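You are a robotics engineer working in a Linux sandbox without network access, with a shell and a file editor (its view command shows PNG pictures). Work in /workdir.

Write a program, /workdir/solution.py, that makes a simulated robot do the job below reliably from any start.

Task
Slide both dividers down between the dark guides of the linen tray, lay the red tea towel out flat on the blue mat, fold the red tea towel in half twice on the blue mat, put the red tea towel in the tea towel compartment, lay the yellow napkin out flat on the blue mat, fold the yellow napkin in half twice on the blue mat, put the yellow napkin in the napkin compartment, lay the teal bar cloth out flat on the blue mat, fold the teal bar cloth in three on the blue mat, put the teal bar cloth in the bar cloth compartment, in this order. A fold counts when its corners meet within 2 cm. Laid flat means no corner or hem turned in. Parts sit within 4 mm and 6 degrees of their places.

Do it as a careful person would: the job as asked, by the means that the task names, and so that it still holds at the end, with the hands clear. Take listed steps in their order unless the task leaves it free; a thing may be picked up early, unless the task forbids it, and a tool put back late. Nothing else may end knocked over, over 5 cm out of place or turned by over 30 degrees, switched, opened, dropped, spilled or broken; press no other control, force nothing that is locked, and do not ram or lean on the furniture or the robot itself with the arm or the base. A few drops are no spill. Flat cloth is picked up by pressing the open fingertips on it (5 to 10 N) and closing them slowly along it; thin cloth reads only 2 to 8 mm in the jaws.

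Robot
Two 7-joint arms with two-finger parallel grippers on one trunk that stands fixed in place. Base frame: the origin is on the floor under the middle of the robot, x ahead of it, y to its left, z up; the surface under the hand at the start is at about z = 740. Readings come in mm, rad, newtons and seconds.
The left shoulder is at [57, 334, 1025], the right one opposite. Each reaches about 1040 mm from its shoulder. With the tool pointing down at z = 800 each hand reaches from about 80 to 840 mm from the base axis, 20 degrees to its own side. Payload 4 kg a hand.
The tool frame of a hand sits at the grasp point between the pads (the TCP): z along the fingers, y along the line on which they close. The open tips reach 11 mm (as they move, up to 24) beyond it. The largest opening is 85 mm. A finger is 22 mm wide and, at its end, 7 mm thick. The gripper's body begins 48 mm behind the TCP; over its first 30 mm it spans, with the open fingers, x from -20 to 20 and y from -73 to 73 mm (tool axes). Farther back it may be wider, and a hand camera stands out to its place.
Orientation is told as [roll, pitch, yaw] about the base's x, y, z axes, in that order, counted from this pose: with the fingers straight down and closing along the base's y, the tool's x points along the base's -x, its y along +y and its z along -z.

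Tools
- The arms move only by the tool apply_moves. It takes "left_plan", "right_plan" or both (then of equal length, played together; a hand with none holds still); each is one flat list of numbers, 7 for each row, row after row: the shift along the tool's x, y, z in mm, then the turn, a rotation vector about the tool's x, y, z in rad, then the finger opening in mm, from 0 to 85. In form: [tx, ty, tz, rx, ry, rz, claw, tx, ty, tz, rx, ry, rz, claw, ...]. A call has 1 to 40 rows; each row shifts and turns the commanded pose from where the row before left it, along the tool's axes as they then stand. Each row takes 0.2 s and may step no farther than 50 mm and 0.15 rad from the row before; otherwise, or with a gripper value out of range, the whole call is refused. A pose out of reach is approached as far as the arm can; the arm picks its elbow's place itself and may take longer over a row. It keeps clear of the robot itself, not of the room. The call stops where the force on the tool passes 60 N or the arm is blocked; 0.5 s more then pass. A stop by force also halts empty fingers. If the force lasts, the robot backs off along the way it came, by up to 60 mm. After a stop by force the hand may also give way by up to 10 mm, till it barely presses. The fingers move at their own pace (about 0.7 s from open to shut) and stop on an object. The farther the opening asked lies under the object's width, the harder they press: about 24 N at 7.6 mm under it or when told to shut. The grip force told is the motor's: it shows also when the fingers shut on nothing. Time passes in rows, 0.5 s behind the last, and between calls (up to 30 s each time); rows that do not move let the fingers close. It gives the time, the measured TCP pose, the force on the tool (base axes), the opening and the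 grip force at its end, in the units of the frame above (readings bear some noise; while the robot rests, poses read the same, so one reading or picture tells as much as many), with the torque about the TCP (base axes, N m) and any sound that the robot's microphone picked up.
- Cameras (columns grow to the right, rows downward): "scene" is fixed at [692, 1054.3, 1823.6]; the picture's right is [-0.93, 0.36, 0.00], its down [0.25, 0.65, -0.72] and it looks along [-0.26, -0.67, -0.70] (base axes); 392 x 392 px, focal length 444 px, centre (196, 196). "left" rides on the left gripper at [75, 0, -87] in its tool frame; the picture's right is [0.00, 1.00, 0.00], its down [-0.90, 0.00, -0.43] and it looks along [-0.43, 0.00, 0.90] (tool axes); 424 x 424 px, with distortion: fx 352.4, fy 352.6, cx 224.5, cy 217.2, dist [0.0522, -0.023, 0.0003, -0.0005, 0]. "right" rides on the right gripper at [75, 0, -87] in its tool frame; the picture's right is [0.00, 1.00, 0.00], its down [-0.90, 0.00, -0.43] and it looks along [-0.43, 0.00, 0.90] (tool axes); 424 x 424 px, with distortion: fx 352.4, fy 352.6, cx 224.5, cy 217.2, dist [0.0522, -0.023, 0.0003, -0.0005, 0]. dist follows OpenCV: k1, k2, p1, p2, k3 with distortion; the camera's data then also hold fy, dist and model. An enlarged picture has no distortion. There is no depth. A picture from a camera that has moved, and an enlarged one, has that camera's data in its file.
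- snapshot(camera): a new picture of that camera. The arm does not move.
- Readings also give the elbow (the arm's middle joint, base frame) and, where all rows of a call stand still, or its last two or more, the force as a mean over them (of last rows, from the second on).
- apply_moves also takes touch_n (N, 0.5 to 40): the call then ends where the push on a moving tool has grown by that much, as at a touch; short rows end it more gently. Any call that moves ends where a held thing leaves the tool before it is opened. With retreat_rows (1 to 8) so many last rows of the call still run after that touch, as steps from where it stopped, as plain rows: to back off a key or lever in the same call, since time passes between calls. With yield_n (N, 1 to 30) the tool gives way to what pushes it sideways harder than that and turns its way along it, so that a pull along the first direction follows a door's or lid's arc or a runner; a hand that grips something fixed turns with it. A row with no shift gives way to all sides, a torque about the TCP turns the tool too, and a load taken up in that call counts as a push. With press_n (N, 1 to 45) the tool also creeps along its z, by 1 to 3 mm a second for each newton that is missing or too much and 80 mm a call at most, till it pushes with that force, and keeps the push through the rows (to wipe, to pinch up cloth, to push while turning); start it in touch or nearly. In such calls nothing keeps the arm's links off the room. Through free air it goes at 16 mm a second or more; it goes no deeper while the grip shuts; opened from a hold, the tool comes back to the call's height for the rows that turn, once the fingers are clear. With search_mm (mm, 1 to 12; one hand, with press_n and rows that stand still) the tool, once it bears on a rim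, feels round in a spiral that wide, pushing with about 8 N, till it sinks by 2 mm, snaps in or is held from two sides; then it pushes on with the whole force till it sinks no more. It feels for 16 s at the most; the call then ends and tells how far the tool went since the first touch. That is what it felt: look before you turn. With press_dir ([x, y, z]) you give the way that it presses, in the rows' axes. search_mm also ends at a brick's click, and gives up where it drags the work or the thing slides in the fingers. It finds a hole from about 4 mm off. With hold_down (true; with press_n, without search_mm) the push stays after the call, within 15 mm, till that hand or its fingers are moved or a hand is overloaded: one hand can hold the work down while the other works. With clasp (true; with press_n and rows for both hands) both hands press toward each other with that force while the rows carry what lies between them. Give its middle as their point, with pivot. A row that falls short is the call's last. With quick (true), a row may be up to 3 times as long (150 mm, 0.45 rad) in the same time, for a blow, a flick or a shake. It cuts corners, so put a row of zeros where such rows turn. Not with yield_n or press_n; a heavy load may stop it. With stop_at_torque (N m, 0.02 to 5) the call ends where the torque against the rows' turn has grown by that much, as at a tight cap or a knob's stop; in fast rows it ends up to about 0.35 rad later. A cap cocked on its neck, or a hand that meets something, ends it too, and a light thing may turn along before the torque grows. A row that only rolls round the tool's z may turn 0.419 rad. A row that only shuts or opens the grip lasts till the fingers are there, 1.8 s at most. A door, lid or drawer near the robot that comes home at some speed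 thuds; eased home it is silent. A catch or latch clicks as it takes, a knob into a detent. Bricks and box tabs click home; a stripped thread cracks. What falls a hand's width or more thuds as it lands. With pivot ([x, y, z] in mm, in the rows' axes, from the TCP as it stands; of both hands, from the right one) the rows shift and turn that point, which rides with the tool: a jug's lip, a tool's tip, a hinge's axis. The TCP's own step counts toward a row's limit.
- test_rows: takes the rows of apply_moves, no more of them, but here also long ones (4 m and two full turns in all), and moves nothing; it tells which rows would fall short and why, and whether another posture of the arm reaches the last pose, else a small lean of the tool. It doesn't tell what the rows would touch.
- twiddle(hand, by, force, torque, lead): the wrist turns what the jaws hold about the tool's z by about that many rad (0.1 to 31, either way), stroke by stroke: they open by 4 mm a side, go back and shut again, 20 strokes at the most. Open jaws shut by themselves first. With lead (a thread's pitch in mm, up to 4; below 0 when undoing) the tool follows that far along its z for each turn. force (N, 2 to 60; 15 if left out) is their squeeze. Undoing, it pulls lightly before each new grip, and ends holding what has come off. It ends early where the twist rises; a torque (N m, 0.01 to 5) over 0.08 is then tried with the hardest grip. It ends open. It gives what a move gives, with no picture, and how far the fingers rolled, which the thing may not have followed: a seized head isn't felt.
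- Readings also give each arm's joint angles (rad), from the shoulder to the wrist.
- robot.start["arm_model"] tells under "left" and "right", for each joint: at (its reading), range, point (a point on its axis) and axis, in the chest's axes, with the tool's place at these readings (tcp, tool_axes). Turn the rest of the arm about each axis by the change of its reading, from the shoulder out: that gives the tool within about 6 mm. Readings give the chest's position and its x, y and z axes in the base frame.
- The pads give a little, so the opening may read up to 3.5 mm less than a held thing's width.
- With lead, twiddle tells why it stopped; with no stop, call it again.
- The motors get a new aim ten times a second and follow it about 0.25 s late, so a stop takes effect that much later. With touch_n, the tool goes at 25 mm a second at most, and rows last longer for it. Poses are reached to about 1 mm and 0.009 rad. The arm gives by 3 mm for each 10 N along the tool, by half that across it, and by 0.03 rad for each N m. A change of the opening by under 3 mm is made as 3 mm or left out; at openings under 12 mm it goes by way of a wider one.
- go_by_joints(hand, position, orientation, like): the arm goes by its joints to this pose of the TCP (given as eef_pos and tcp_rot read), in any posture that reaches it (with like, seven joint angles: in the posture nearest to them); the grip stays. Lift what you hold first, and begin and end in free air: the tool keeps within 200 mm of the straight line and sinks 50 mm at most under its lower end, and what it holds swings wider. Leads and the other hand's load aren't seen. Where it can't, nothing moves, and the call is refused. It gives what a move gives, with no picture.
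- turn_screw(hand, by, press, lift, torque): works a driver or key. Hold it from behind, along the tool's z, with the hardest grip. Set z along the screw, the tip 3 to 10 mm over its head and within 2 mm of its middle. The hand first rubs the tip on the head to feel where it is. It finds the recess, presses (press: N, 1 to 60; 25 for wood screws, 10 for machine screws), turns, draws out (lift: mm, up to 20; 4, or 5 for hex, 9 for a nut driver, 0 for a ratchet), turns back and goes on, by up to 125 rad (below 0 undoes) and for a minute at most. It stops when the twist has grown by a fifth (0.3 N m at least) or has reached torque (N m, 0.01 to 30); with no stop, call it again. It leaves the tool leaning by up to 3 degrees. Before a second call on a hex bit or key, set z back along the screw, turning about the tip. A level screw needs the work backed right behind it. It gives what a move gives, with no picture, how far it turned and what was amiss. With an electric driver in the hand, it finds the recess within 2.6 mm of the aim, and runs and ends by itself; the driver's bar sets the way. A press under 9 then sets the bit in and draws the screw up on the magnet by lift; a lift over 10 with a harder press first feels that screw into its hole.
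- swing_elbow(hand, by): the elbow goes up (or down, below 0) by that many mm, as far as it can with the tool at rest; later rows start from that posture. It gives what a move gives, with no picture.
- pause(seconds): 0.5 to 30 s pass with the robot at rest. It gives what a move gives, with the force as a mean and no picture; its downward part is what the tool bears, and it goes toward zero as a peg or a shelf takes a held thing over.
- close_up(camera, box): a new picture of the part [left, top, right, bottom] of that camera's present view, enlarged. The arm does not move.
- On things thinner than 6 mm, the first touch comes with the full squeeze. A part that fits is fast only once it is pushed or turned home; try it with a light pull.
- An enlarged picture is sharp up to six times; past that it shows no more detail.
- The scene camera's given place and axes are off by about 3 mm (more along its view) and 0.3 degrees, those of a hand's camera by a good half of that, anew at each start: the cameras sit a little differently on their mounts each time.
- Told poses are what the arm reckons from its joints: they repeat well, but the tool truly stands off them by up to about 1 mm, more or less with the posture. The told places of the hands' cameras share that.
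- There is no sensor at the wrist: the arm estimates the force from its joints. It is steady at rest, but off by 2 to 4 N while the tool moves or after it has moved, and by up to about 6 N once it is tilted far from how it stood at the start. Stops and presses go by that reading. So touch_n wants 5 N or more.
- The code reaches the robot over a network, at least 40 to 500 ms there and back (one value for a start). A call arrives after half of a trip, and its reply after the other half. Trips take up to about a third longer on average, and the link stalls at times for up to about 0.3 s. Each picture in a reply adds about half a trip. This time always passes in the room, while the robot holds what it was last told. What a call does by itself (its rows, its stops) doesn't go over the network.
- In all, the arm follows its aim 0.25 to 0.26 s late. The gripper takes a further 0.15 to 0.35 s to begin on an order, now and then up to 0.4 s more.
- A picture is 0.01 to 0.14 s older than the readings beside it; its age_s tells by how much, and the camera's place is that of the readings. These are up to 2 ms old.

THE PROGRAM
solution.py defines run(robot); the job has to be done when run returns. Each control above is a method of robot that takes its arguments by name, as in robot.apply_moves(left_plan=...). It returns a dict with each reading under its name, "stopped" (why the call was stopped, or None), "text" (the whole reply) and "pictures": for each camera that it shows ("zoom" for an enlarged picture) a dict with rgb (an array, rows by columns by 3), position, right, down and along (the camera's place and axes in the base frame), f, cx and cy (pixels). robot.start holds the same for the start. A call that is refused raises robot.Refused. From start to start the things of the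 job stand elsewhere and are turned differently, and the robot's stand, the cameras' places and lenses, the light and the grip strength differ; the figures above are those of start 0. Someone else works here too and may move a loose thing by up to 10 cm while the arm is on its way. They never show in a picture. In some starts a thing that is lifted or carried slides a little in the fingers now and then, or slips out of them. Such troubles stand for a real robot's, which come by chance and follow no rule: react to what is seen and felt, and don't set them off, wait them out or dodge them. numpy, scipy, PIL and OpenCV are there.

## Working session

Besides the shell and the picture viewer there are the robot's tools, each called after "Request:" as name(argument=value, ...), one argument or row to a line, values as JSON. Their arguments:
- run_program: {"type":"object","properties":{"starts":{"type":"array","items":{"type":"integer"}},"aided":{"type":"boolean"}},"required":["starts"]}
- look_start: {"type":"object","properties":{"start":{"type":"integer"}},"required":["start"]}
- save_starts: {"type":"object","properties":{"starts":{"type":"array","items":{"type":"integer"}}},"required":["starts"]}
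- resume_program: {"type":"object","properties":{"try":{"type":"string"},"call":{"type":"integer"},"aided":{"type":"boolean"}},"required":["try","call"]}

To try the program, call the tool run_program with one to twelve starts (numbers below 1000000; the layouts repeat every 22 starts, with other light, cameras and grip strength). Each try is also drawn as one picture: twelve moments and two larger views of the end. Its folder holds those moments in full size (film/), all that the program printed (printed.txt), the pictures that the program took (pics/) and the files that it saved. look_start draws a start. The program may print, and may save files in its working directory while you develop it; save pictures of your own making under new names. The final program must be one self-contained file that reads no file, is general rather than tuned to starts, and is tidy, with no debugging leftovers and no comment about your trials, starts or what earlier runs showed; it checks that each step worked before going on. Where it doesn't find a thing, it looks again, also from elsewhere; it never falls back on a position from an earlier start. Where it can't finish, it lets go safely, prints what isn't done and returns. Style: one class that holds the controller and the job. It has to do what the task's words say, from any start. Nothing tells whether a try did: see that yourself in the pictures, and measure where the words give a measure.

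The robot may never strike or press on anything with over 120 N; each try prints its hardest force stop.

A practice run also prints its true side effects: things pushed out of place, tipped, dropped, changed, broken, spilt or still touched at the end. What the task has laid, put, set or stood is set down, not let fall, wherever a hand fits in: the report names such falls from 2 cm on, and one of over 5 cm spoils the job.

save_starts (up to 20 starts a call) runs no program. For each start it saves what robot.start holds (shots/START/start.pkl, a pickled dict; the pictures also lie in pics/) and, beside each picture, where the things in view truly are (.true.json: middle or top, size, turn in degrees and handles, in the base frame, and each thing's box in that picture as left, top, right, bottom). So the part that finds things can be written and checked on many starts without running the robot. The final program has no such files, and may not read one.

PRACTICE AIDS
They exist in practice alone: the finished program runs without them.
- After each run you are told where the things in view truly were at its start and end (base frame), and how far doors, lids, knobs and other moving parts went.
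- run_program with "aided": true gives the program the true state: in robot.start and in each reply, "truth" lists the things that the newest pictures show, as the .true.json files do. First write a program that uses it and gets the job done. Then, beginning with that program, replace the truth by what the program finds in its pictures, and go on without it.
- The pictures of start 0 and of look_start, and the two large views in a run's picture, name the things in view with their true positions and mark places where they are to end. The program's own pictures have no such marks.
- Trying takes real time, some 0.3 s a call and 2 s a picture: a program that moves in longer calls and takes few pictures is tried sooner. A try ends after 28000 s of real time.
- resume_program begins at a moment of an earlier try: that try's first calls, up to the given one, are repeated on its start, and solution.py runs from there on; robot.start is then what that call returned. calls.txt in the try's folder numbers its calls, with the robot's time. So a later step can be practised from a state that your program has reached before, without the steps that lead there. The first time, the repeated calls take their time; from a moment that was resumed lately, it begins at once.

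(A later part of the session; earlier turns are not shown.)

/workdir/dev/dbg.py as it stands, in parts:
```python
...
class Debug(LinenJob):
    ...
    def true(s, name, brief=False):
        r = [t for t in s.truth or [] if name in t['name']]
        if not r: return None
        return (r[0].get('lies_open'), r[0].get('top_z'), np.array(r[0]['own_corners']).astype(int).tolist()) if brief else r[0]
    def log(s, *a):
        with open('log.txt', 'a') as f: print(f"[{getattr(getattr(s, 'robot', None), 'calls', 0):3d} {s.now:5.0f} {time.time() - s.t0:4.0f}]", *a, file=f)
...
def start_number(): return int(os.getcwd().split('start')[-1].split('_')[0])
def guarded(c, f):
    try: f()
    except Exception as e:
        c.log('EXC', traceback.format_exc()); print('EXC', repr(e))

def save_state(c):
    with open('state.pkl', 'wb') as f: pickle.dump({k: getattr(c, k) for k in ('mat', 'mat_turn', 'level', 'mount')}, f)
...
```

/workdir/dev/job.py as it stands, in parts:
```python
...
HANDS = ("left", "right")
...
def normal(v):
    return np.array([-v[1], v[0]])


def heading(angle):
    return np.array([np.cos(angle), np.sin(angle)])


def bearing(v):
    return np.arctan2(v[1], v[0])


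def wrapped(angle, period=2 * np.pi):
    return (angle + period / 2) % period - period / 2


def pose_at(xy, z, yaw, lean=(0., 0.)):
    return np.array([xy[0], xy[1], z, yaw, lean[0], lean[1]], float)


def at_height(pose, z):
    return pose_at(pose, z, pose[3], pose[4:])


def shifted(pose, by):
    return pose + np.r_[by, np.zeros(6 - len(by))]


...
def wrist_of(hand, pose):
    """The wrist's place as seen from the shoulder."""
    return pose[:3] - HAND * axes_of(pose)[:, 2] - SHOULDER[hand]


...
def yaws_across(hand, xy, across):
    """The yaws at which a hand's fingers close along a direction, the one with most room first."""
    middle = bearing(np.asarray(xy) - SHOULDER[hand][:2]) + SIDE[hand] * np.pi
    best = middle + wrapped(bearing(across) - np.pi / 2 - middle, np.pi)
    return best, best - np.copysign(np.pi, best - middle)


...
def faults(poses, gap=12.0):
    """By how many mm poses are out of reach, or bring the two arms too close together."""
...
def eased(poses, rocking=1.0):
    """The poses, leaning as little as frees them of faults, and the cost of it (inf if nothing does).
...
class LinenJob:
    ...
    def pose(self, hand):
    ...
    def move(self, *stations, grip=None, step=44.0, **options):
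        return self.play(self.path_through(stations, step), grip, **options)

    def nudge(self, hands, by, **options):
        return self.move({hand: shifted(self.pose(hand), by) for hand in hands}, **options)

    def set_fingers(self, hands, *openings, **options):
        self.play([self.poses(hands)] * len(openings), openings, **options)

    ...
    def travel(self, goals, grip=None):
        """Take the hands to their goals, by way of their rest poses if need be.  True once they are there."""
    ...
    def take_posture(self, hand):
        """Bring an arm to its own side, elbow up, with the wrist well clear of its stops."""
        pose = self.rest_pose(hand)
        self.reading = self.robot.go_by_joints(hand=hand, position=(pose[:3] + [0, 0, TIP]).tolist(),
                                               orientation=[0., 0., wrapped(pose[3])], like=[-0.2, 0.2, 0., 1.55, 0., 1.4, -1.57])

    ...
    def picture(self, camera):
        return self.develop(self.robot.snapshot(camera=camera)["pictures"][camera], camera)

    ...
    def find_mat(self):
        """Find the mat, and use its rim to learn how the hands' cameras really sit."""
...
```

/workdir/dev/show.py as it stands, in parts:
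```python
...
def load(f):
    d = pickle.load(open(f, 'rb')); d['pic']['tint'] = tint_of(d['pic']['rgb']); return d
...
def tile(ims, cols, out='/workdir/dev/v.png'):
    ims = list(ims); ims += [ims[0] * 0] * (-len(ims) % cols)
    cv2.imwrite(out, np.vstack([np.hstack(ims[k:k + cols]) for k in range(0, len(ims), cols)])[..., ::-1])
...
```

```bash
cd /workdir; for n in 0 1 2 3 4 5 6 7 8 9 10 11; do echo "== $n lays: $(grep -c '> lay_by_two' runs/022_start$n/log.txt)"; grep RES runs/022_start$n/log.txt | cut -c17-200; done; for r in 023 024 025 026; do echo $r; grep RES runs/${r}_start9/log.txt | cut -c17-200; done
```

```text
== 0 lays: 3
 RES flat [[319, 205, 743], [588, 217, 743], [622, -192, 748], [349, -205, 743]] top 753.0 pairs 499.0
 RES w 8.7 2.3
 RES 1 [[277, -73, 749], [550, -84, 751], [567, -83, 750], [293, -80, 745]] top 753.0 pairs [18. 17. 17. 18.]
 RES w 3.4 11.0
 RES 2 [[475, -92, 743], [464, -96, 754], [468, -100, 761], [431, -95, 751]] top 771.0 pairs 45.0
 RES w 4.2
 RES put [[634, -341, 749], [616, -343, 759], [623, -310, 749], [637, -352, 749]] top 796.0 pairs 44.0
== 1 lays: 3
 RES flat [[350, -134, 755], [342, 138, 743], [605, 149, 743], [619, -119, 743]] top 755.0 pairs 381.0
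 RES w 8.6 2.0
 RES 1 [[339, -41, 756], [338, -38, 754], [607, -51, 751], [606, -45, 749]] top 756.0 pairs [4. 4. 6. 6.]
 RES w 0.0 0.0
 RES 2 [[346, -41, 755], [345, -39, 753], [600, -52, 751], [599, -45, 749]] top 760.0 pairs 255.0
 RES w 4.7
 RES put [[741, -399, 759], [739, -407, 757], [492, -414, 760], [477, -403, 753]] top 765.0 pairs 264.0
== 2 lays: 16
== 3 lays: 12
 RES flat [[567, -146, 752], [565, 115, 743], [292, 105, 750], [328, -153, 753]] top 755.0 pairs 372.0
 RES w 2.0 2.0
 RES 1 [[568, -42, 750], [558, -29, 747], [284, -29, 743], [314, -55, 749]] top 765.0 pairs [17. 17. 40. 40.]
 RES w 2.3 2.3
 RES 2 [[458, -65, 749], [465, -29, 744], [468, -35, 743], [378, -42, 742]] top 767.0 pairs 90.0
 RES w 2.7
 RES put [[428, -447, 755], [425, -502, 752], [424, -476, 749], [513, -470, 749]] top 792.0 pairs 94.0
== 4 lays: 6
 RES flat [[571, -311, 744], [298, -307, 744], [300, 94, 748], [560, 98, 744]] top 757.0 pairs 487.0
 RES w 2.5 8.4
 RES 1 [[556, 87, 745], [282, 65, 754], [291, 73, 767], [558, 84, 750]] top 768.0 pairs [ 6. 18. 18.  6.]
 RES w 4.0 4.0
 RES 2 [[462, 103, 755], [467, 95, 743], [445, 107, 744], [459, 102, 761]] top 765.0 pairs 25.0
 RES w 48.4
 RES put [[462, 103, 755], [467, 95, 743], [445, 107, 744], [459, 102, 761]] top 765.0 pairs 25.0
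== 5 lays: 14
 RES flat [[293, 110, 743], [305, -151, 743], [563, -151, 759], [554, 112, 743]] top 759.0 pairs 376.0
 RES w 9.9 2.5
 RES 1 [[275, -36, 757], [295, -39, 748], [555, -41, 755], [546, -56, 750]] top 766.0 pairs [22. 22. 18. 18.]
 RES w 0.0 1.6
 RES 2 [[457, -142, 756], [450, -129, 754], [473, -144, 761], [553, -115, 749]] top 771.0 pairs 104.0
 RES w 2.8
 RES put [[477, -484, 756], [503, -466, 758], [468, -470, 757], [430, -561, 755]] top 776.0 pairs 120.0
== 6 lays: 2
 RES flat [[561, 406, 744], [289, 412, 749], [282, 0, 743], [552, 4, 757]] top 757.0 pairs 493.0
 RES w 2.8 2.4
 RES 1 [[572, 48, 751], [297, 40, 746], [289, 44, 744], [559, 54, 760]] top 765.0 pairs [17.  9.  9. 17.]
 RES w 4.8 4.0
 RES 2 [[503, 6, 750], [485, -3, 744], [472, -6, 743], [484, 5, 762]] top 769.0 pairs 34.0
 RES w 3.2
 RES put [[611, -126, 753], [637, -121, 749], [653, -128, 749], [623, -125, 763]] top 795.0 pairs 42.0
== 7 lays: 4
 RES flat [[607, 143, 748], [345, 134, 744], [346, -136, 743], [605, -122, 743]] top 756.0 pairs 382.0
 RES w 2.4 2.4
 RES 1 [[610, -34, 748], [340, -39, 751], [329, -42, 745], [595, -44, 745]] top 763.0 pairs [18. 13. 13. 18.]
 RES w 0.0 0.0
 RES 2 [[609, -34, 748], [343, -35, 749], [330, -41, 745], [593, -44, 745]] top 760.0 pairs 279.0
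 RES w 2.4
 RES put [[569, -426, 749], [735, -404, 754], [756, -395, 749], [490, -420, 750]] top 794.0 pairs 267.0
== 8 lays: 1
 RES flat [[318, 161, 744], [576, 169, 747], [592, -243, 743], [318, -236, 743]] top 754.0 pairs 488.0
 RES w 2.6 2.3
 RES 1 [[287, 79, 756], [554, 74, 743], [564, 44, 743], [297, 58, 753]] top 763.0 pairs [23. 32. 32. 23.]
 RES w 4.0
 RES 2 [[429, -29, 743], [470, 53, 744], [487, 24, 743], [456, 8, 747]] top 784.0 pairs 92.0
 RES w 9.2
 RES put [[596, -504, 751], [597, -508, 761], [589, -480, 760], [607, -480, 758]] top 793.0 pairs 30.0
== 9 lays: 12
 RES flat [[293, 145, 743], [558, 141, 743], [560, -132, 743], [310, -123, 763]] top 763.0 pairs 385.0
 RES w 2.0 2.0
 RES 1 [[290, 26, 743], [560, 41, 746], [564, 40, 747], [314, 12, 742]] top 766.0 pairs [28.  4.  4. 28.]
 RES w 3.6
 RES 2 [[470, 78, 752], [471, 74, 760], [478, 74, 763], [466, 59, 754]] top 769.0 pairs 21.0
 RES w 2.4
 RES put [[435, -483, 754], [461, -485, 752], [462, -499, 753], [445, -477, 757]] top 773.0 pairs 31.0
== 10 lays: 9
 RES flat [[341, 66, 749], [605, 58, 743], [592, -354, 744], [328, -328, 748]] top 759.0 pairs 489.0
 RES w 3.2 2.4
 RES 1 [[331, 31, 751], [602, 30, 743], [613, 18, 743], [338, 20, 744]] top 762.0 pairs [15. 16. 16. 15.]
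 RES w 3.2
 RES 2 [[469, -52, 743], [525, -42, 748], [513, -31, 743], [526, -55, 746]] top 768.0 pairs 57.0
 RES w 3.6
 RES put [[748, -565, 749], [683, -656, 749], [695, -672, 749], [682, -631, 749]] top 797.0 pairs 119.0
== 11 lays: 11
 RES flat [[567, 119, 743], [307, 115, 746], [320, -154, 756], [576, -124, 761]] top 761.0 pairs 368.0
 RES w 2.3 2.3
 RES 1 [[556, 43, 743], [291, 46, 753], [285, 36, 743], [555, 35, 743]] top 763.0 pairs [ 8. 15. 15.  8.]
 RES w 2.8
 RES 2 [[474, 71, 743], [477, 51, 746], [493, 44, 748], [479, 63, 743]] top 770.0 pairs 33.0
 RES w 3.9
 RES put [[448, -465, 751], [465, -467, 749], [436, -457, 749], [449, -464, 749]] top 783.0 pairs 31.0
023
 RES start (0.95, 761.0, [[301, -157, 743], [300, 116, 743], [564, 122, 743], [567, -142, 756]])
 RES press 40 22 (0.97, 756.0, [[336, -185, 743], [327, 88, 743], [589, 102, 743], [608, -164, 755]])
 RES press 40 8 (0.97, 756.0, [[338, -187, 743], [327, 88, 743], [589, 104, 743], [612, -162, 756]])
 RES c2 (0.97, 756.0, [[338, -187, 743], [327, 88, 743], [589, 104, 743], [612, -162, 756]])
 RES w 5.2 0.1 [596.  92. 761.]
 RES after 5 (0.97, 756.0, [[344, -183, 743], [327, 90, 743], [596, 106, 743], [617, -152, 756]])
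 RES w 2.0 12.1 [596.  92. 761.]
 RES after 0 (0.96, 756.0, [[349, -181, 743], [327, 91, 743], [597, 110, 743], [621, -148, 756]])
024
 RES shut 70 2.4 (0.88, 767.0, [[302, -134, 743], [335, 139, 743], [532, 116, 752], [573, -141, 756]])
 RES up 2.4 [530.55 105.9  838.1 ] (0.73, 862.0, [[327, -103, 743], [381, 167, 743], [531, 117, 847], [594, -88, 755]])
 RES after (0.82, 771.0, [[327, -93, 743], [398, 172, 743], [620, 114, 743], [593, -94, 755]])
 RES shut 70 2.0 (0.77, 770.0, [[320, -78, 743], [431, 168, 745], [626, 123, 741], [589, -93, 757]])
 RES up 2.0 [428.05 147.97 837.  ] (0.7, 864.0, [[307, -22, 743], [430, 169, 840], [575, 165, 743], [567, -89, 755]])
 RES after (0.77, 783.0, [[304, -22, 743], [344, 183, 743], [567, 178, 743], [563, -87, 755]])
 RES shut 85 4.0 (0.73, 775.0, [[305, -23, 743], [353, 175, 743], [594, 136, 743], [567, -81, 755]])
 RES up 2.4 [524.97  78.75 836.9 ] (0.56, 863.0, [[352, -35, 743], [450, 216, 743], [567, 137, 800], [602, 21, 745]])
 RES after (0.7, 776.0, [[372, -41, 743], [443, 219, 743], [657, 154, 741], [611, 4, 757]])
 RES shut 56 6.8 (0.72, 772.0, [[376, -43, 743], [443, 219, 743], [660, 157, 741], [583, -7, 750]])
 RES up 2.0 [580.75  -1.15 836.1 ] (0.69, 849.0, [[393, -56, 743], [440, 214, 743], [662, 157, 741], [581, -1, 845]])
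 RES after (0.8, 764.0, [[427, -78, 743], [435, 195, 743], [668, 179, 741], [665, -22, 756]])
025
 RES start [[301, -157, 743], [300, 116, 743], [564, 122, 743], [567, -142, 756]] top 761.0 open 0.95 shear -0.9
 RES laid [[557, -137, 743], [310, -83, 743], [298, 129, 743], [564, 131, 755]] top 758.0 open 0.92 shear -0.8
026
 RES start [[301, -157, 743], [300, 116, 743], [564, 122, 743], [567, -142, 756]] top 761.0 open 0.95 shear -0.9
 RES w 10.0 9.6
 RES 1 [[278, 40, 744], [300, 52, 743], [570, 30, 744], [553, 44, 743]] top 759.0 open 0.51 [25. 25. 22. 22.]
 RES w 2.8 2.8
 RES 2 [[540, 22, 766], [578, 29, 745], [563, 36, 743], [542, 51, 743]] top 770.0 open 0.29 42.0
```

```bash
cd /workdir; python3 - <<'P'
import sys, json, glob
sys.path.insert(0,'dev')
from job import *
np.set_printoptions(precision=2, suppress=True, linewidth=200)
print(open(glob.glob('shots/0/pics/*scene.true.json')[0]).read()[:3000])
for n in range(22):
    T=[]
    for f in glob.glob(f'shots/{n}/pics/*scene.true.json'): T=json.load(open(f))
    T=T if isinstance(T,list) else T['things']
    D=[t for t in T if t['name'].startswith('bamboo divider')]
    tr=[t for t in T if 'tray' in t['name']][0]
    out=[]
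    for d in D:
        c=np.array(d['centre'][:2]); a=heading(np.radians(d['yaw']))
        best=[]
        for hand in HANDS:
          m=[]
          for off in (-100,-50,0,50,100):
            for lean in np.arange(-.6,.61,.1):
                p=pose_at(c+off*a,768,0,lean*a); m.append((np.linalg.norm(wrist_of(hand,p)),off,round(lean,1)))
          best.append(int(min(m)[0]))
        out.append((c.astype(int).tolist(),d['yaw'],int(np.linalg.norm(wrist_of('right',pose_at(c,768,0)))),best))
    print(n,np.array(tr['centre'][:2]).astype(int),out)
P
```

```text
{"time_s": 0.0, "things": [{"name": "bamboo divider", "centre": [712.0, -68.0, 766.0], "size": [277.0, 6.0, 40.0], "yaw": -89.0, "tilt": 0, "foot_top_z": [746.0, 786.0], "box": [64, 175, 81, 231]}, {"name": "bamboo divider", "centre": [762.0, -68.0, 766.0], "size": [277.0, 6.0, 40.0], "yaw": -89.0, "tilt": 0, "foot_top_z": [746.0, 786.0], "box": [49, 179, 67, 243]}, {"name": "red tea towel", "centre": [656.0, 425.0, 757.0], "corners": [[556.0, 426.0, 741.0], [667.0, 301.0, 742.0], [773.0, 451.0, 748.0], [672.0, 531.0, 753.0]], "top_z": 793.0, "own_corners": [[727.0, 494.0, 741.0], [773.0, 451.0, 748.0], [735.0, 358.0, 741.0], [574.0, 442.0, 745.0]], "lies_open": 0.23, "box": [84, 289, 162, 370]}, {"name": "blue mat", "top": [440.0, 10.0, 742.0], "size": [480.0, 360.0], "yaw": -90.0}, {"name": "tea towel compartment", "top": [676.0, -410.0, 748.0], "size": [280.0, 175.0], "yaw": -90.0}, {"name": "yellow napkin", "centre": [392.0, 437.0, 756.0], "corners": [[302.0, 474.0, 741.0], [441.0, 320.0, 741.0], [503.0, 421.0, 744.0], [436.0, 550.0, 741.0]], "top_z": 793.0, "own_corners": [[359.0, 529.0, 741.0], [352.0, 403.0, 742.0], [441.0, 320.0, 741.0], [436.0, 550.0, 741.0]], "lies_open": 0.37, "box": [178, 275, 254, 343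]}, {"name": "napkin compartment", "top": [495.0, -410.0, 748.0], "size": [280.0, 175.0], "yaw": -90.0}, {"name": "teal bar cloth", "centre": [699.0, 153.0, 764.0], "corners": [[648.0, 138.0, 764.0], [721.0, 74.0, 783.0], [770.0, 190.0, 745.0], [671.0, 265.0, 743.0]], "top_z": 796.0, "own_corners": [[766.0, 145.0, 744.0], [678.0, 99.0, 745.0], [760.0, 135.0, 763.0], [671.0, 265.0, 743.0]], "lies_open": 0.26, "box": [68, 231, 112, 284]}, {"name": "bar cloth compartment", "top": [344.0, -410.0, 748.0], "size": [280.0, 115.0], "yaw": -90.0}, {"name": "bamboo linen tray", "centre": [525.0, -410.0, 764.0], "size": [296.0, 493.0, 48.0], "yaw": -90.0, "tilt": 0, "foot_top_z": [740.0, 788.0], "box": [37, 100, 156, 178]}, {"name": "divider rest", "centre": [737.0, -68.0, 750.0], "size": [180.0, 100.0, 20.0], "yaw": -89.0, "tilt": 0, "foot_top_z": [740.0, 760.0], "box": [47, 188, 87, 235]}]}
0 [ 525 -410] [([712, -68], -89.0, 710, [659, 659]), ([762, -68], -89.0, 756, [708, 708])]
1 [ 575 -460] [([743, -114], -101.0, 723, [758, 633]), ([792, -124], -101.0, 767, [808, 683])]
2 [ 525 -410] [([711, -56], -65.0, 713, [546, 711]), ([757, -36], -65.0, 763, [587, 761])]
3 [ 525 -510] [([692, -176], -81.0, 657, [630, 651]), ([742, -168], -81.0, 708, [674, 702])]
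4 [ 525 -510] [([699, -155], -109.0, 669, [765, 555]), ([747, -171], -109.0, 712, [816, 605])]
5 [ 525 -510] [([714, -142], -99.0, 687, [726, 618]), ([763, -150], -99.0, 732, [776, 667])]
6 [ 525 -210] [([695, 100], -96.0, 774, [658, 624]), ([745, 95], -96.0, 813, [708, 672])]
7 [ 575 -460] [([719, -91], -89.0, 708, [670, 665]), ([769, -90], -89.0, 755, [719, 715])]
8 [ 525 -460] [([677, -122], -85.0, 658, [617, 635]), ([727, -117], -85.0, 707, [664, 685])]
9 [ 525 -410] [([666, -57], -90.0, 672, [616, 608]), ([716, -57], -90.0, 718, [666, 658])]
10 [ 575 -560] [([738, -247], -92.0, 689, [749, 677]), ([788, -248], -92.0, 739, [796, 727])]
11 [ 525 -410] [([675, -34], -95.0, 690, [647, 592]), ([725, -39], -95.0, 733, [697, 642])]
12 [ 525 -410] [([672, -78], -89.0, 669, [621, 618]), ([722, -77], -89.0, 716, [670, 668])]
13 [ 525 -510] [([725, -168], -80.0, 691, [654, 686]), ([774, -160], -80.0, 740, [698, 736])]
14 [ 525 -510] [([681, -198], -93.0, 642, [683, 615]), ([731, -201], -93.0, 690, [731, 665])]Traceback (most recent call last):
  File "<stdin>", line 11, in <module>
IndexError: list index out of range
```

```bash
cd /workdir; cat > solution.py <<'E'
import sys; sys.path.insert(0, '/workdir/dev')
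from dbg import *
def run(robot):
    n = start_number(); c = Debug(robot)
    def go():
        for h in HANDS: c.take_posture(h)
        c.find_mat(); save_state(c)
        c.stack.append('scene'); c.picture('scene'); T = list(c.truth)
        tray = c.mat + [85, -420]
        c.stack[-1] = 'tray'
        for dx, dy, h, yaw in ((0, -40, 400, 1.5), (0, 40, 400, .5), (60, 0, 170, 1.5), (60, 0, 170, .5), (-120, 0, 170, .5), (-120, 0, 170, 1.5)):
            c.travel(eased({'right': pose_at(tray + [dx, dy], c.level + h, -yaw * np.pi)})[0], 85); c.picture('right'); T += c.truth
        D = [t for t in T if t['name'] == 'bamboo divider']; d = min(D, key=lambda t: t['centre'][0])
        m = np.array(d['centre'][:2]); a = heading(np.radians(d['yaw']))
        c.stack[-1] = 'rest'
        for dy, h, yaw in ((-60, 280, 1.5), (0, 280, 1.0), (0, 200, 0.5)):
            c.travel(eased({'right': pose_at(m + [0, dy], c.level + h, -yaw * np.pi)})[0], 85); c.picture('right')
        tr = [t for t in T if 'tray' in t['name']][0]; slot = np.array(tr['centre'][:2]) + [60.5, 0]; c.log('RES', d, tr)
        for o, lean in ((0, 0), (0, .2), (40, .3), (40, .5)):
            yaw = yaws_across('right', m, normal(a))[0]; p = pose_at(m + o * a, c.level + 26, yaw, lean * a)
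            if faults({'right': p}).max() == 0: break
        c.log('RES', o, lean, p)
        c.travel({'right': at_height(p, c.level + 100)}, 26); c.move({'right': p}, step=20); c.set_fingers(['right'], 0); c.nudge(['right'], [0, 0, 70], step=20)
        c.stack[-1] = 'held'; c.picture('right')
        b = np.array([0, -1.]); q = pose_at(slot + o * b, c.level + 28 + 55, yaw + wrapped(bearing(b) - bearing(a)), lean * b)
        c.move({'right': shifted(q, [0, 0, 20])}, {'right': q}); c.picture('right')
        c.nudge(['right'], [0, 0, -60], step=6, touch_n=8); c.picture('right'); c.log('RES', c.pose('right'), [t for t in c.truth if 'div' in t['name']])
        c.set_fingers(['right'], 26); c.nudge(['right'], [0, 0, 90]); c.picture('right'); c.log('RES', [t for t in c.truth if 'div' in t['name'] or 'tray' in t['name']])
    guarded(c, go)
E
```

```text
(no output)
```

Request:
run_program(
  starts=[2,6,13,15,10,19],
  aided=true,
)

```text
start 2: the program ran to its end; ended at 115 s after 50 calls; force stops 0; side effects: none; picture: runs/027_start2/film.png
truly, at the start (base frame, mm): bamboo divider middle [711.0, -56.0, 766.0], turned -65.0 degrees; bamboo divider middle [757.0, -36.0, 766.0], turned -65.0 degrees; red tea towel middle [654.0, 419.0, 755.0], its own corners [[726.0, 487.0, 741.0], [770.0, 435.0, 741.0], [736.0, 329.0, 741.0], [550.0, 465.0, 743.0]], 25% lying open; blue mat top [440.0, 10.0, 742.0], turned -90.0 degrees; tea towel compartment top [676.0, -410.0, 748.0], turned -90.0 degrees; yellow napkin middle [379.0, 402.0, 758.0], its own corners [[377.0, 485.0, 741.0], [338.0, 364.0, 742.0], [397.0, 299.0, 754.0], [420.0, 491.0, 741.0]], 28% lying open; napkin compartment top [495.0, -410.0, 748.0], turned -90.0 degrees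; teal bar cloth middle [728.0, 152.0, 765.0], its own corners [[793.0, 160.0, 744.0], [719.0, 97.0, 745.0], [790.0, 155.0, 766.0], [673.0, 250.0, 743.0]], 24% lying open; bar cloth compartment top [344.0, -410.0, 748.0], turned -90.0 degrees; bamboo linen tray middle [525.0, -410.0, 764.0], turned -90.0 degrees; divider rest middle [734.0, -46.0, 750.0], turned -65.0 degrees
truly, at the end (base frame, mm): bamboo divider middle [586.0, -408.0, 768.0], turned -90.0 degrees; bamboo divider middle [757.0, -36.0, 766.0], turned -65.0 degrees; red tea towel middle [654.0, 419.0, 755.0], its own corners [[726.0, 487.0, 741.0], [770.0, 435.0, 741.0], [736.0, 329.0, 741.0], [550.0, 465.0, 743.0]], 25% lying open; blue mat top [440.0, 10.0, 742.0], turned -90.0 degrees; tea towel compartment top [676.0, -410.0, 748.0], turned -90.0 degrees; yellow napkin middle [379.0, 402.0, 758.0], its own corners [[377.0, 485.0, 741.0], [338.0, 364.0, 742.0], [397.0, 299.0, 754.0], [420.0, 491.0, 741.0]], 28% lying open; napkin compartment top [495.0, -410.0, 748.0], turned -90.0 degrees; teal bar cloth middle [728.0, 152.0, 765.0], its own corners [[793.0, 160.0, 744.0], [719.0, 97.0, 745.0], [790.0, 155.0, 766.0], [673.0, 250.0, 743.0]], 24% lying open; bar cloth compartment top [344.0, -410.0, 748.0], turned -90.0 degrees; bamboo linen tray middle [525.0, -410.0, 764.0], turned -90.0 degrees; divider rest middle [734.0, -46.0, 750.0], turned -65.0 degrees

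start 6: the program ran to its end; ended at 94 s after 50 calls; force stops 0; side effects: none; picture: runs/027_start6/film.png
truly, at the start (base frame, mm): bamboo divider middle [695.0, 100.0, 766.0], turned -96.0 degrees; bamboo divider middle [745.0, 95.0, 766.0], turned -96.0 degrees; red tea towel middle [673.0, 631.0, 757.0], its own corners [[758.0, 675.0, 741.0], [796.0, 627.0, 741.0], [730.0, 548.0, 741.0], [534.0, 645.0, 741.0]], 26% lying open; blue mat top [440.0, 210.0, 742.0], turned -90.0 degrees; tea towel compartment top [676.0, -210.0, 748.0], turned -90.0 degrees; yellow napkin middle [354.0, 641.0, 756.0], its own corners [[327.0, 733.0, 741.0], [307.0, 609.0, 742.0], [457.0, 544.0, 741.0], [392.0, 754.0, 743.0]], 37% lying open; napkin compartment top [495.0, -210.0, 748.0], turned -90.0 degrees; teal bar cloth middle [753.0, 364.0, 764.0], its own corners [[821.0, 357.0, 744.0], [735.0, 313.0, 745.0], [816.0, 349.0, 772.0], [729.0, 476.0, 743.0]], 26% lying open; bar cloth compartment top [344.0, -210.0, 748.0], turned -90.0 degrees; bamboo linen tray middle [525.0, -210.0, 764.0], turned -90.0 degrees
truly, at the end (base frame, mm): bamboo divider middle [678.0, 99.0, 763.0], turned -96.0 degrees; bamboo divider middle [745.0, 95.0, 766.0], turned -96.0 degrees; red tea towel middle [673.0, 631.0, 757.0], its own corners [[758.0, 675.0, 741.0], [796.0, 627.0, 741.0], [730.0, 548.0, 741.0], [534.0, 645.0, 741.0]], 26% lying open; blue mat top [440.0, 210.0, 742.0], turned -90.0 degrees; tea towel compartment top [676.0, -210.0, 748.0], turned -90.0 degrees; yellow napkin middle [354.0, 641.0, 756.0], its own corners [[327.0, 733.0, 741.0], [307.0, 609.0, 742.0], [457.0, 544.0, 741.0], [392.0, 754.0, 743.0]], 37% lying open; napkin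 compartment top [495.0, -210.0, 748.0], turned -90.0 degrees; teal bar cloth middle [753.0, 364.0, 764.0], its own corners [[821.0, 357.0, 744.0], [735.0, 313.0, 745.0], [816.0, 349.0, 772.0], [729.0, 476.0, 743.0]], 26% lying open; bar cloth compartment top [344.0, -210.0, 748.0], turned -90.0 degrees; bamboo linen tray middle [525.0, -210.0, 764.0], turned -90.0 degrees; divider rest middle [720.0, 98.0, 750.0], turned -96.0 degrees

start 13: the program ran to its end; ended at 117 s after 50 calls; force stops 0; side effects: none; picture: runs/027_start13/film.png
truly, at the start (base frame, mm): bamboo divider middle [725.0, -168.0, 766.0], turned -80.0 degrees; bamboo divider middle [774.0, -160.0, 766.0], turned -80.0 degrees; red tea towel middle [662.0, 315.0, 758.0], its own corners [[751.0, 336.0, 741.0], [758.0, 265.0, 741.0], [698.0, 208.0, 741.0], [553.0, 363.0, 750.0]], 23% lying open; blue mat top [440.0, -90.0, 742.0], turned -90.0 degrees; tea towel compartment top [676.0, -510.0, 748.0], turned -90.0 degrees; yellow napkin middle [368.0, 321.0, 756.0], its own corners [[320.0, 402.0, 741.0], [333.0, 264.0, 742.0], [401.0, 288.0, 784.0], [410.0, 398.0, 741.0]], 32% lying open; napkin compartment top [495.0, -510.0, 748.0], turned -90.0 degrees; teal bar cloth middle [751.0, 57.0, 762.0], its own corners [[815.0, 68.0, 744.0], [734.0, -24.0, 747.0], [804.0, 39.0, 770.0], [702.0, 164.0, 743.0]], 26% lying open; bar cloth compartment top [344.0, -510.0, 748.0], turned -90.0 degrees; bamboo linen tray middle [525.0, -510.0, 764.0], turned -90.0 degrees; divider rest middle [749.0, -164.0, 750.0], turned -80.0 degrees
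truly, at the end (base frame, mm): bamboo divider middle [586.0, -511.0, 768.0], turned -90.0 degrees; bamboo divider middle [774.0, -160.0, 766.0], turned -80.0 degrees; red tea towel middle [662.0, 315.0, 758.0], its own corners [[751.0, 336.0, 741.0], [758.0, 265.0, 741.0], [698.0, 208.0, 741.0], [553.0, 363.0, 750.0]], 23% lying open; blue mat top [440.0, -90.0, 742.0], turned -90.0 degrees; tea towel compartment top [676.0, -510.0, 748.0], turned -90.0 degrees; yellow napkin middle [368.0, 321.0, 756.0], its own corners [[320.0, 402.0, 741.0], [333.0, 264.0, 742.0], [401.0, 288.0, 784.0], [410.0, 398.0, 741.0]], 32% lying open; napkin compartment top [495.0, -510.0, 748.0], turned -90.0 degrees; teal bar cloth middle [751.0, 57.0, 762.0], its own corners [[815.0, 68.0, 744.0], [734.0, -24.0, 747.0], [804.0, 39.0, 770.0], [702.0, 164.0, 743.0]], 26% lying open; bar cloth compartment top [344.0, -510.0, 748.0], turned -90.0 degrees; bamboo linen tray middle [525.0, -510.0, 764.0], turned -90.0 degrees; divider rest middle [750.0, -164.0, 750.0], turned -80.0 degrees

start 15: the program ran to its end; ended at 107 s after 55 calls; force stops 0; side effects: none; picture: runs/027_start15/film.png
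truly, at the start (base frame, mm): bamboo divider middle [697.0, -191.0, 766.0], turned -88.0 degrees; bamboo divider middle [747.0, -190.0, 766.0], turned -88.0 degrees; red tea towel middle [637.0, 341.0, 761.0], its own corners [[712.0, 396.0, 741.0], [750.0, 343.0, 747.0], [682.0, 291.0, 741.0], [546.0, 403.0, 741.0]], 23% lying open; blue mat top [440.0, -90.0, 742.0], turned -90.0 degrees; tea towel compartment top [676.0, -510.0, 748.0], turned -90.0 degrees; yellow napkin middle [354.0, 323.0, 756.0], its own corners [[332.0, 409.0, 741.0], [308.0, 276.0, 742.0], [391.0, 210.0, 754.0], [386.0, 435.0, 741.0]], 33% lying open; napkin compartment top [495.0, -510.0, 748.0], turned -90.0 degrees; teal bar cloth middle [756.0, 66.0, 762.0], its own corners [[819.0, 45.0, 750.0], [727.0, -14.0, 744.0], [799.0, 44.0, 774.0], [734.0, 184.0, 743.0]], 25% lying open; bar cloth compartment top [344.0, -510.0, 748.0], turned -90.0 degrees
truly, at the end (base frame, mm): bamboo divider middle [586.0, -511.0, 768.0], turned -90.0 degrees; bamboo divider middle [747.0, -190.0, 766.0], turned -88.0 degrees; red tea towel middle [637.0, 341.0, 761.0], its own corners [[712.0, 396.0, 741.0], [750.0, 343.0, 747.0], [682.0, 291.0, 741.0], [546.0, 403.0, 741.0]], 23% lying open; blue mat top [440.0, -90.0, 742.0], turned -90.0 degrees; tea towel compartment top [676.0, -510.0, 748.0], turned -90.0 degrees; yellow napkin middle [354.0, 323.0, 756.0], its own corners [[332.0, 409.0, 741.0], [308.0, 276.0, 742.0], [391.0, 210.0, 754.0], [386.0, 435.0, 741.0]], 33% lying open; napkin compartment top [495.0, -510.0, 748.0], turned -90.0 degrees; teal bar cloth middle [756.0, 66.0, 762.0], its own corners [[819.0, 45.0, 750.0], [727.0, -14.0, 744.0], [799.0, 44.0, 774.0], [734.0, 184.0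, 743.0]], 25% lying open; bar cloth compartment top [344.0, -510.0, 748.0], turned -90.0 degrees; bamboo linen tray middle [525.0, -510.0, 764.0], turned -90.0 degrees; divider rest middle [722.0, -191.0, 750.0], turned -88.0 degrees

start 10: the program ran to its end; ended at 117 s after 55 calls; force stops 0; side effects: none; picture: runs/027_start10/film.png
truly, at the start (base frame, mm): bamboo divider middle [738.0, -247.0, 766.0], turned -92.0 degrees; bamboo divider middle [788.0, -248.0, 766.0], turned -92.0 degrees; red tea towel middle [638.0, 249.0, 757.0], its own corners [[732.0, 296.0, 741.0], [762.0, 239.0, 745.0], [671.0, 126.0, 741.0], [484.0, 271.0, 745.0]], 26% lying open; blue mat top [490.0, -140.0, 742.0], turned -90.0 degrees; tea towel compartment top [726.0, -560.0, 748.0], turned -90.0 degrees; yellow napkin middle [391.0, 241.0, 755.0], its own corners [[360.0, 334.0, 741.0], [354.0, 203.0, 741.0], [439.0, 118.0, 741.0], [437.0, 353.0, 741.0]], 36% lying open; napkin compartment top [545.0, -560.0, 748.0], turned -90.0 degrees; teal bar cloth middle [782.0, 27.0, 763.0], its own corners [[840.0, 48.0, 743.0], [773.0, -30.0, 743.0], [847.0, 23.0, 754.0], [742.0, 139.0, 746.0]], 26% lying open; bar cloth compartment top [394.0, -560.0, 748.0], turned -90.0 degrees; divider rest middle [763.0, -247.0, 750.0], turned -92.0 degrees; bamboo linen tray middle [575.0, -560.0, 764.0], turned -90.0 degrees
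truly, at the end (base frame, mm): bamboo divider middle [635.0, -559.0, 768.0], turned -90.0 degrees; bamboo divider middle [788.0, -248.0, 766.0], turned -92.0 degrees; red tea towel middle [638.0, 249.0, 757.0], its own corners [[732.0, 296.0, 741.0], [762.0, 239.0, 745.0], [671.0, 126.0, 741.0], [484.0, 271.0, 745.0]], 26% lying open; blue mat top [490.0, -140.0, 742.0], turned -90.0 degrees; tea towel compartment top [726.0, -560.0, 748.0], turned -90.0 degrees; yellow napkin middle [391.0, 241.0, 755.0], its own corners [[360.0, 334.0, 741.0], [354.0, 203.0, 741.0], [439.0, 118.0, 741.0], [437.0, 353.0, 741.0]], 36% lying open; napkin compartment top [545.0, -560.0, 748.0], turned -90.0 degrees; teal bar cloth middle [782.0, 27.0, 763.0], its own corners [[840.0, 48.0, 743.0], [773.0, -30.0, 743.0], [847.0, 23.0, 754.0], [742.0, 139.0, 746.0]], 26% lying open; bar cloth compartment top [394.0, -560.0, 748.0], turned -90.0 degrees; bamboo linen tray middle [575.0, -560.0, 764.0], turned -90.0 degrees; divider rest middle [763.0, -247.0, 750.0], turned -92.0 degrees

start 19: the program ran to its end; ended at 110 s after 50 calls; force stops 0; side effects: none; picture: runs/027_start19/film.png
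truly, at the start (base frame, mm): bamboo divider middle [652.0, -52.0, 766.0], turned -97.0 degrees; bamboo divider middle [701.0, -58.0, 766.0], turned -97.0 degrees; red tea towel middle [604.0, 455.0, 758.0], its own corners [[697.0, 488.0, 741.0], [721.0, 436.0, 744.0], [644.0, 396.0, 748.0], [477.0, 509.0, 741.0]], 23% lying open; tea towel compartment top [626.0, -410.0, 748.0], turned -90.0 degrees; yellow napkin middle [326.0, 436.0, 758.0], its own corners [[317.0, 515.0, 741.0], [278.0, 405.0, 742.0], [304.0, 337.0, 742.0], [399.0, 526.0, 742.0]], 30% lying open; napkin compartment top [445.0, -410.0, 748.0], turned -90.0 degrees; teal bar cloth middle [719.0, 178.0, 763.0], its own corners [[791.0, 170.0, 744.0], [694.0, 101.0, 745.0], [762.0, 143.0, 773.0], [674.0, 292.0, 743.0]], 30% lying open; bar cloth compartment top [294.0, -410.0, 748.0], turned -90.0 degrees; divider rest middle [677.0, -55.0, 750.0], turned -97.0 degrees; bamboo linen tray middle [475.0, -410.0, 764.0], turned -90.0 degrees
truly, at the end (base frame, mm): bamboo divider middle [536.0, -410.0, 768.0], turned -90.0 degrees; bamboo divider middle [701.0, -58.0, 766.0], turned -97.0 degrees; red tea towel middle [604.0, 455.0, 758.0], its own corners [[697.0, 488.0, 741.0], [721.0, 436.0, 744.0], [644.0, 396.0, 748.0], [477.0, 509.0, 741.0]], 23% lying open; blue mat top [390.0, 10.0, 742.0], turned -90.0 degrees; tea towel compartment top [626.0, -410.0, 748.0], turned -90.0 degrees; yellow napkin middle [326.0, 436.0, 758.0], its own corners [[317.0, 515.0, 741.0], [278.0, 405.0, 742.0], [304.0, 337.0, 742.0], [399.0, 526.0, 742.0]], 30% lying open; napkin compartment top [445.0, -410.0, 748.0], turned -90.0 degrees; teal bar cloth middle [719.0, 178.0, 763.0], its own corners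 [[791.0, 170.0, 744.0], [694.0, 101.0, 745.0], [762.0, 143.0, 773.0], [674.0, 292.0, 743.0]], 30% lying open; bar cloth compartment top [294.0, -410.0, 748.0], turned -90.0 degrees; bamboo linen tray middle [475.0, -410.0, 764.0], turned -90.0 degrees; divider rest middle [677.0, -55.0, 750.0], turned -97.0 degrees
```

```bash
cd /workdir; tail -12 runs/027_start6/log.txt | cut -c1-260; tail -7 runs/027_start2/log.txt | cut -c1-260; python3 - <<'P'
import sys; sys.path.insert(0,'/workdir/dev')
from show import *
fs=sorted(glob.glob('/workdir/runs/027_start2/shot*.pkl'))[-13:]
ims=[load(f)['pic']['rgb'] for f in fs]
tile([ims[k] for k in (0,1,2,4,6,7,8,9,10,11,12)],4)
P
```

```text
[ 38    76   79] RES {'name': 'bamboo divider', 'centre': [695.0, 100.0, 766.0], 'size': [277.0, 6.0, 40.0], 'yaw': -96.0, 'tilt': 0, 'foot_top_z': [746.0, 786.0]} {'name': 'bamboo linen tray', 'centre': [525.0, -210.0, 764.0], 'size': [296.0, 493.0, 48.0], 'y
[ 38    76   79] RES 40 0.3 [690.82  60.22 768.    -1.68  -0.03  -0.3 ]
[ 39    79   81]     . apply 3  l[ 398  377 1051] w25.6 F[0.1 0.5 0. ] r[691  54 865] w26.0 F[ 0.  -0.8  0.6]
[ 40    80   82]     . apply 4  r[690  53 791] w26.0 F[-0.4 -0.1 -0.6]
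[ 41    82   84]     . apply 1  r[690  53 791] w6.0 F[-0.2 -0.1 -0.9]
[ 42    84   85]     . apply 4  r[690  52 861] w0.0 F[ 0.6 -1.6 -0.7] stopped in row 4 (right hand): the held thing left the tool; the commanded pose is now the measured one
[ 44    86   89]     . apply 9  r[ 584 -258  848] w0.0 F[ 1.  -1.   0.3]
[ 46    90   92]     . apply 10 {'touch_n': 8} r[ 586 -258  789] w0.0 F[ 1.5 -0.7  0.6]
[ 47    90   93] RES [ 585.59 -250.57  765.32   -1.57    0.     -0.3 ] [{'name': 'bamboo divider', 'centre': [678.0, 99.0, 763.0], 'size': [277.0, 6.0, 40.0], 'yaw': -96.0, 'tilt': 90, 'foot_top_z': [760.0, 766.0]}, {'name': 'bamboo divider', 'centre': [745.0,
[ 48    92   95]     . apply 1  r[ 586 -258  789] w26.0 F[ 1.4 -0.7  0.8]
[ 49    93   96]     . apply 3  r[ 585 -258  879] w26.0 F[ 1.2 -1.8 -2. ]
[ 50    93   96] RES [{'name': 'bamboo divider', 'centre': [678.0, 99.0, 763.0], 'size': [277.0, 6.0, 40.0], 'yaw': -96.0, 'tilt': 90, 'foot_top_z': [760.0, 766.0]}, {'name': 'bamboo divider', 'centre': [745.0, 95.0, 766.0], 'size': [277.0, 6.0, 40.0], 'yaw': 
[ 42   103   98]     . apply 4  r[711 -57 863] w5.9 F[-1.3  0.2 -1.1]
[ 44   106  104]     . apply 10  r[ 587 -410  847] w5.9 F[-0.7  0.3 -0.1]
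[ 46   110  110]     . apply 10 {'touch_n': 8} r[ 586 -409  794] w5.9 F[-2.6 -0.6 -2. ] stopped in row 10 (right hand): the force on the tool changed by as much as was asked; the commanded pose now lies on the row's line, as far along as the tool got
[ 47   110  111] RES [ 585.75 -409.35  770.     -4.71    0.     -0.  ] [{'name': 'bamboo divider', 'centre': [586.0, -408.0, 768.0], 'size': [277.0, 6.0, 40.0], 'yaw': -90.0, 'tilt': 0, 'foot_top_z': [748.0, 788.0]}, {'name': 'bamboo divider', 'centre': [757.0
[ 48   112  113]     . apply 1  r[ 586 -409  794] w25.9 F[-1.2 -0.4 -2.9]
[ 49   114  114]     . apply 3  r[ 586 -410  883] w25.9 F[-0.8  2.2 -2.8]
[ 50   114  115] RES [{'name': 'bamboo divider', 'centre': [586.0, -408.0, 768.0], 'size': [277.0, 6.0, 40.0], 'yaw': -90.0, 'tilt': 0, 'foot_top_z': [748.0, 788.0]}, {'name': 'bamboo divider', 'centre': [757.0, -36.0, 766.0], 'size': [277.0, 6.0, 40.0], 'yaw'
```

View /workdir/dev/v.png

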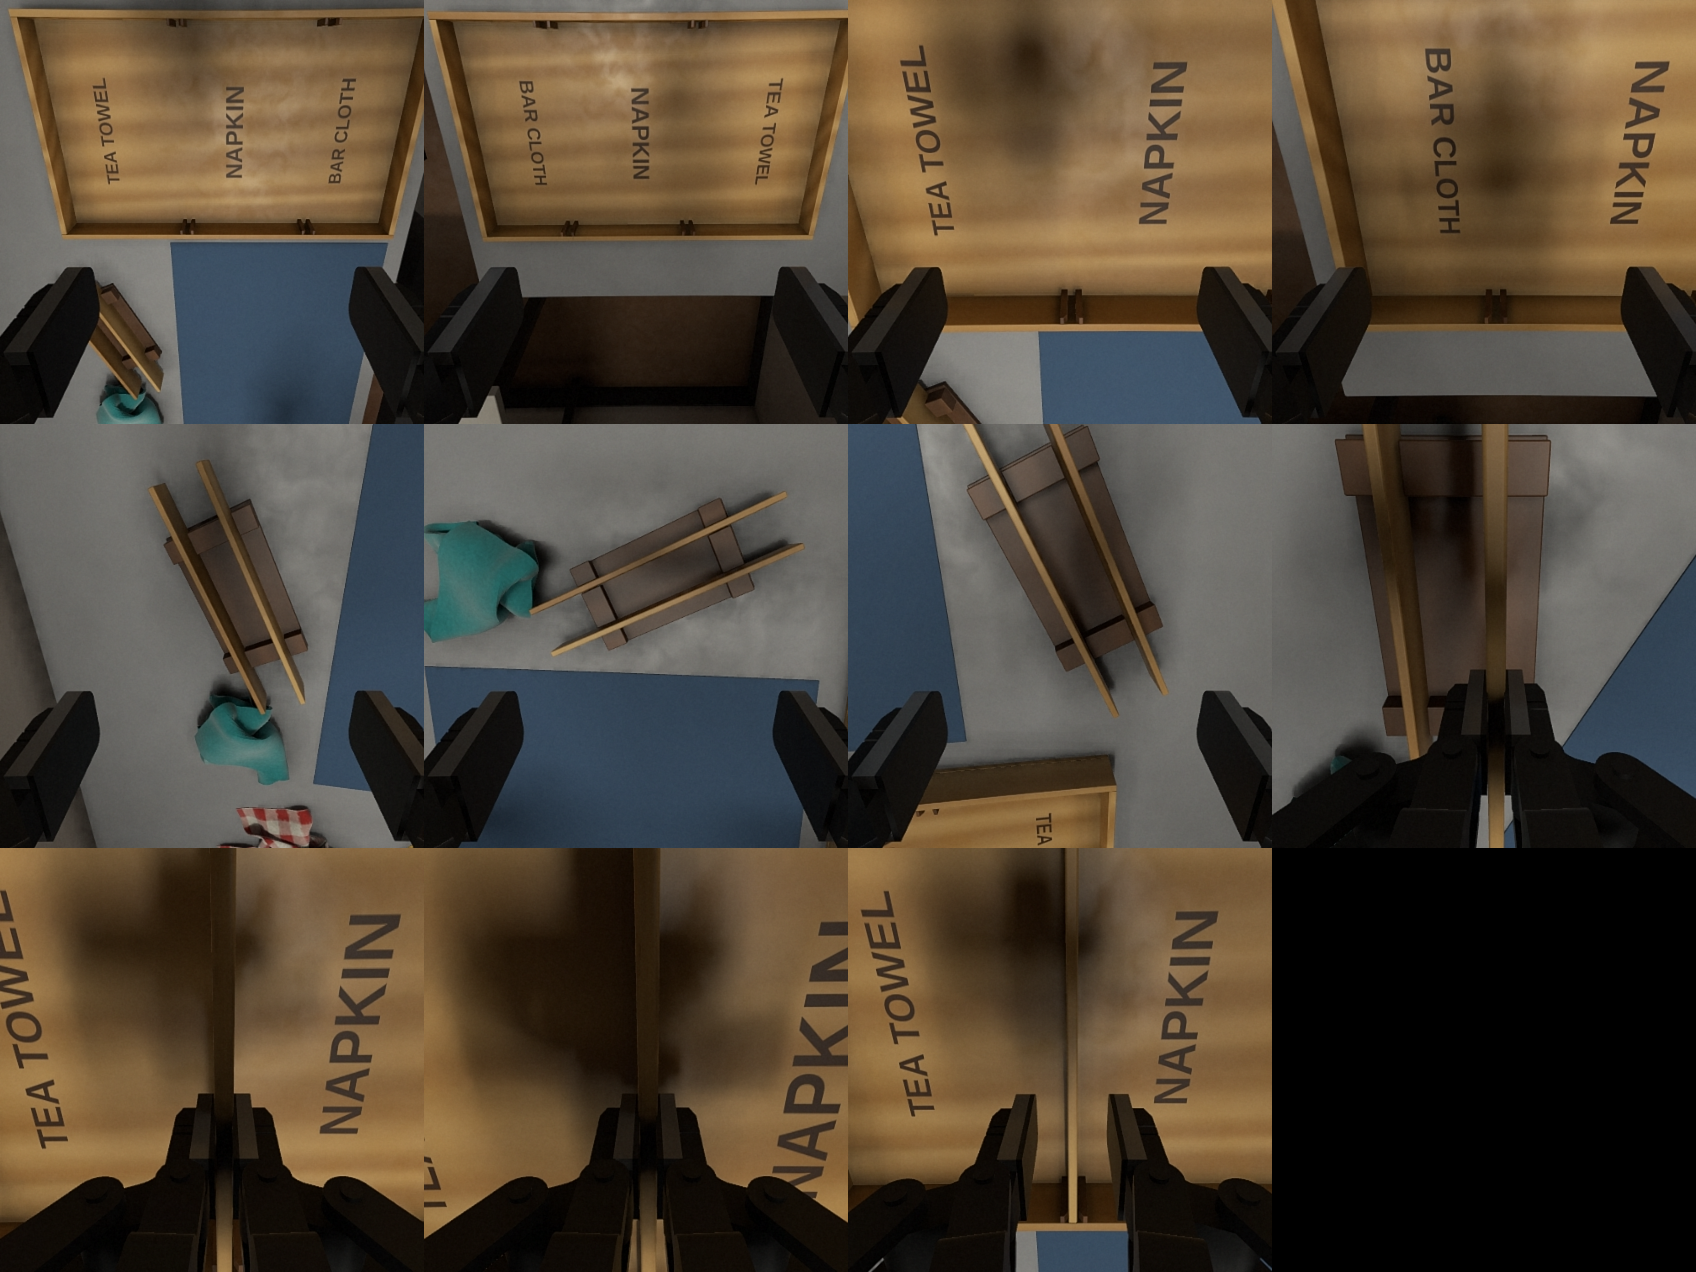

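```bash
cd /workdir; grep -H "left the tool" runs/0{04,07,08,22}_*/log.txt | sed -e 's/the commanded pose.*//' -e 's/runs.//' | cut -c1-170 | head -40; cat runs/027_start6/calls.txt | sed -n 40,44p | cut -c1-300
```

```text
007_start0/log.txt:[ 53   118  226]     . apply 1  l[458 172 804] w0.0 F[-1.2  0.2 -1.4] r[ 586 -206  802] w2.7 F[-0.2 -0.4 -1.3] stopped in row 1 (left hand): the held t
007_start2/log.txt:[ 66   142  169]     . apply 1  l[418 159 806] w0.0 F[-1.7 -1.1 -1.2] r[ 480 -148  807] w0.0 F[ 0.3  0.8 -0.2] stopped in row 1 (right hand): the held 
008_start11/log.txt:[ 40    90  194]     . apply 1  l[424  32 796] w3.9 F[ 0.6  0.3 -1.6] r[378 -54 796] w0.0 F[-0.7 -0.3 -1.7] stopped in row 1 (right hand): the held th
008_start3/log.txt:[ 28    74  129]     . apply 14  l[ 491  196 1162] w0.4 F[0.3 2.5 0.6] stopped in row 13 (left hand): the held thing left the tool; 
022_start0/log.txt:[ 66   154  358]     . apply 19  l[332 190 771] w0.0 F[-1.7 -0.4 -1.1] r[543 194 773] w2.3 F[ 0.4 -1.  -1.2] stopped in row 19 (left hand): the held th
022_start1/log.txt:[ 88   230  492]     . apply 16 {'press_n': 10} l[480  72 764] w52.6 F[0.3 0.7 3.1] r[472 -33 765] w55.0 F[1.  0.4 0. ] stopped in row 7 (right hand): 
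022_start5/log.txt:[ 40    95  185]     . apply 1  l[395 -58 793] w2.8 F[-1.2  2.1 -0.3] r[ 446 -264  793] w0.0 F[-0.7  0.6  0.6] stopped in row 1 (right hand): the held 
022_start5/log.txt:[162   400  812]     . apply 1  l[541 108 792] w0.0 F[-0.2  2.2  0.7] r[ 542 -130  792] w0.0 F[0.2 0.2 0.2] stopped in row 1 (left hand): the held thin
022_start5/log.txt:[233   559 1115]     . apply 16 {'press_n': 10} l[423  64 766] w43.1 F[-0.1  2.4  5. ] r[416 -38 766] w45.6 F[-1.4  0.2  1.3] stopped in row 9 (right h
022_start7/log.txt:[ 99   232  510]     . apply 16 {'press_n': 10} l[470  70 764] w59.7 F[-1.4  0.1  1.3] r[474 -32 762] w65.7 F[-0.4 -1.7  2.3] stopped in row 6 (right h
022_start9/log.txt:[ 66   158  302]     . apply 13  l[311 120 773] w1.6 F[ 0.8 -0.7 -1.1] r[ 311 -122  772] w0.0 F[-0.8 -2.1  0.1] stopped in row 13 (right hand): the hel
40 80.3 s apply_moves
41 81.8 s apply_moves
42 83.5 s apply_moves
43 83.7 s snapshot
44 86.5 s apply_movesgrep: runs/004_*/log.txt: No such file or directory
```

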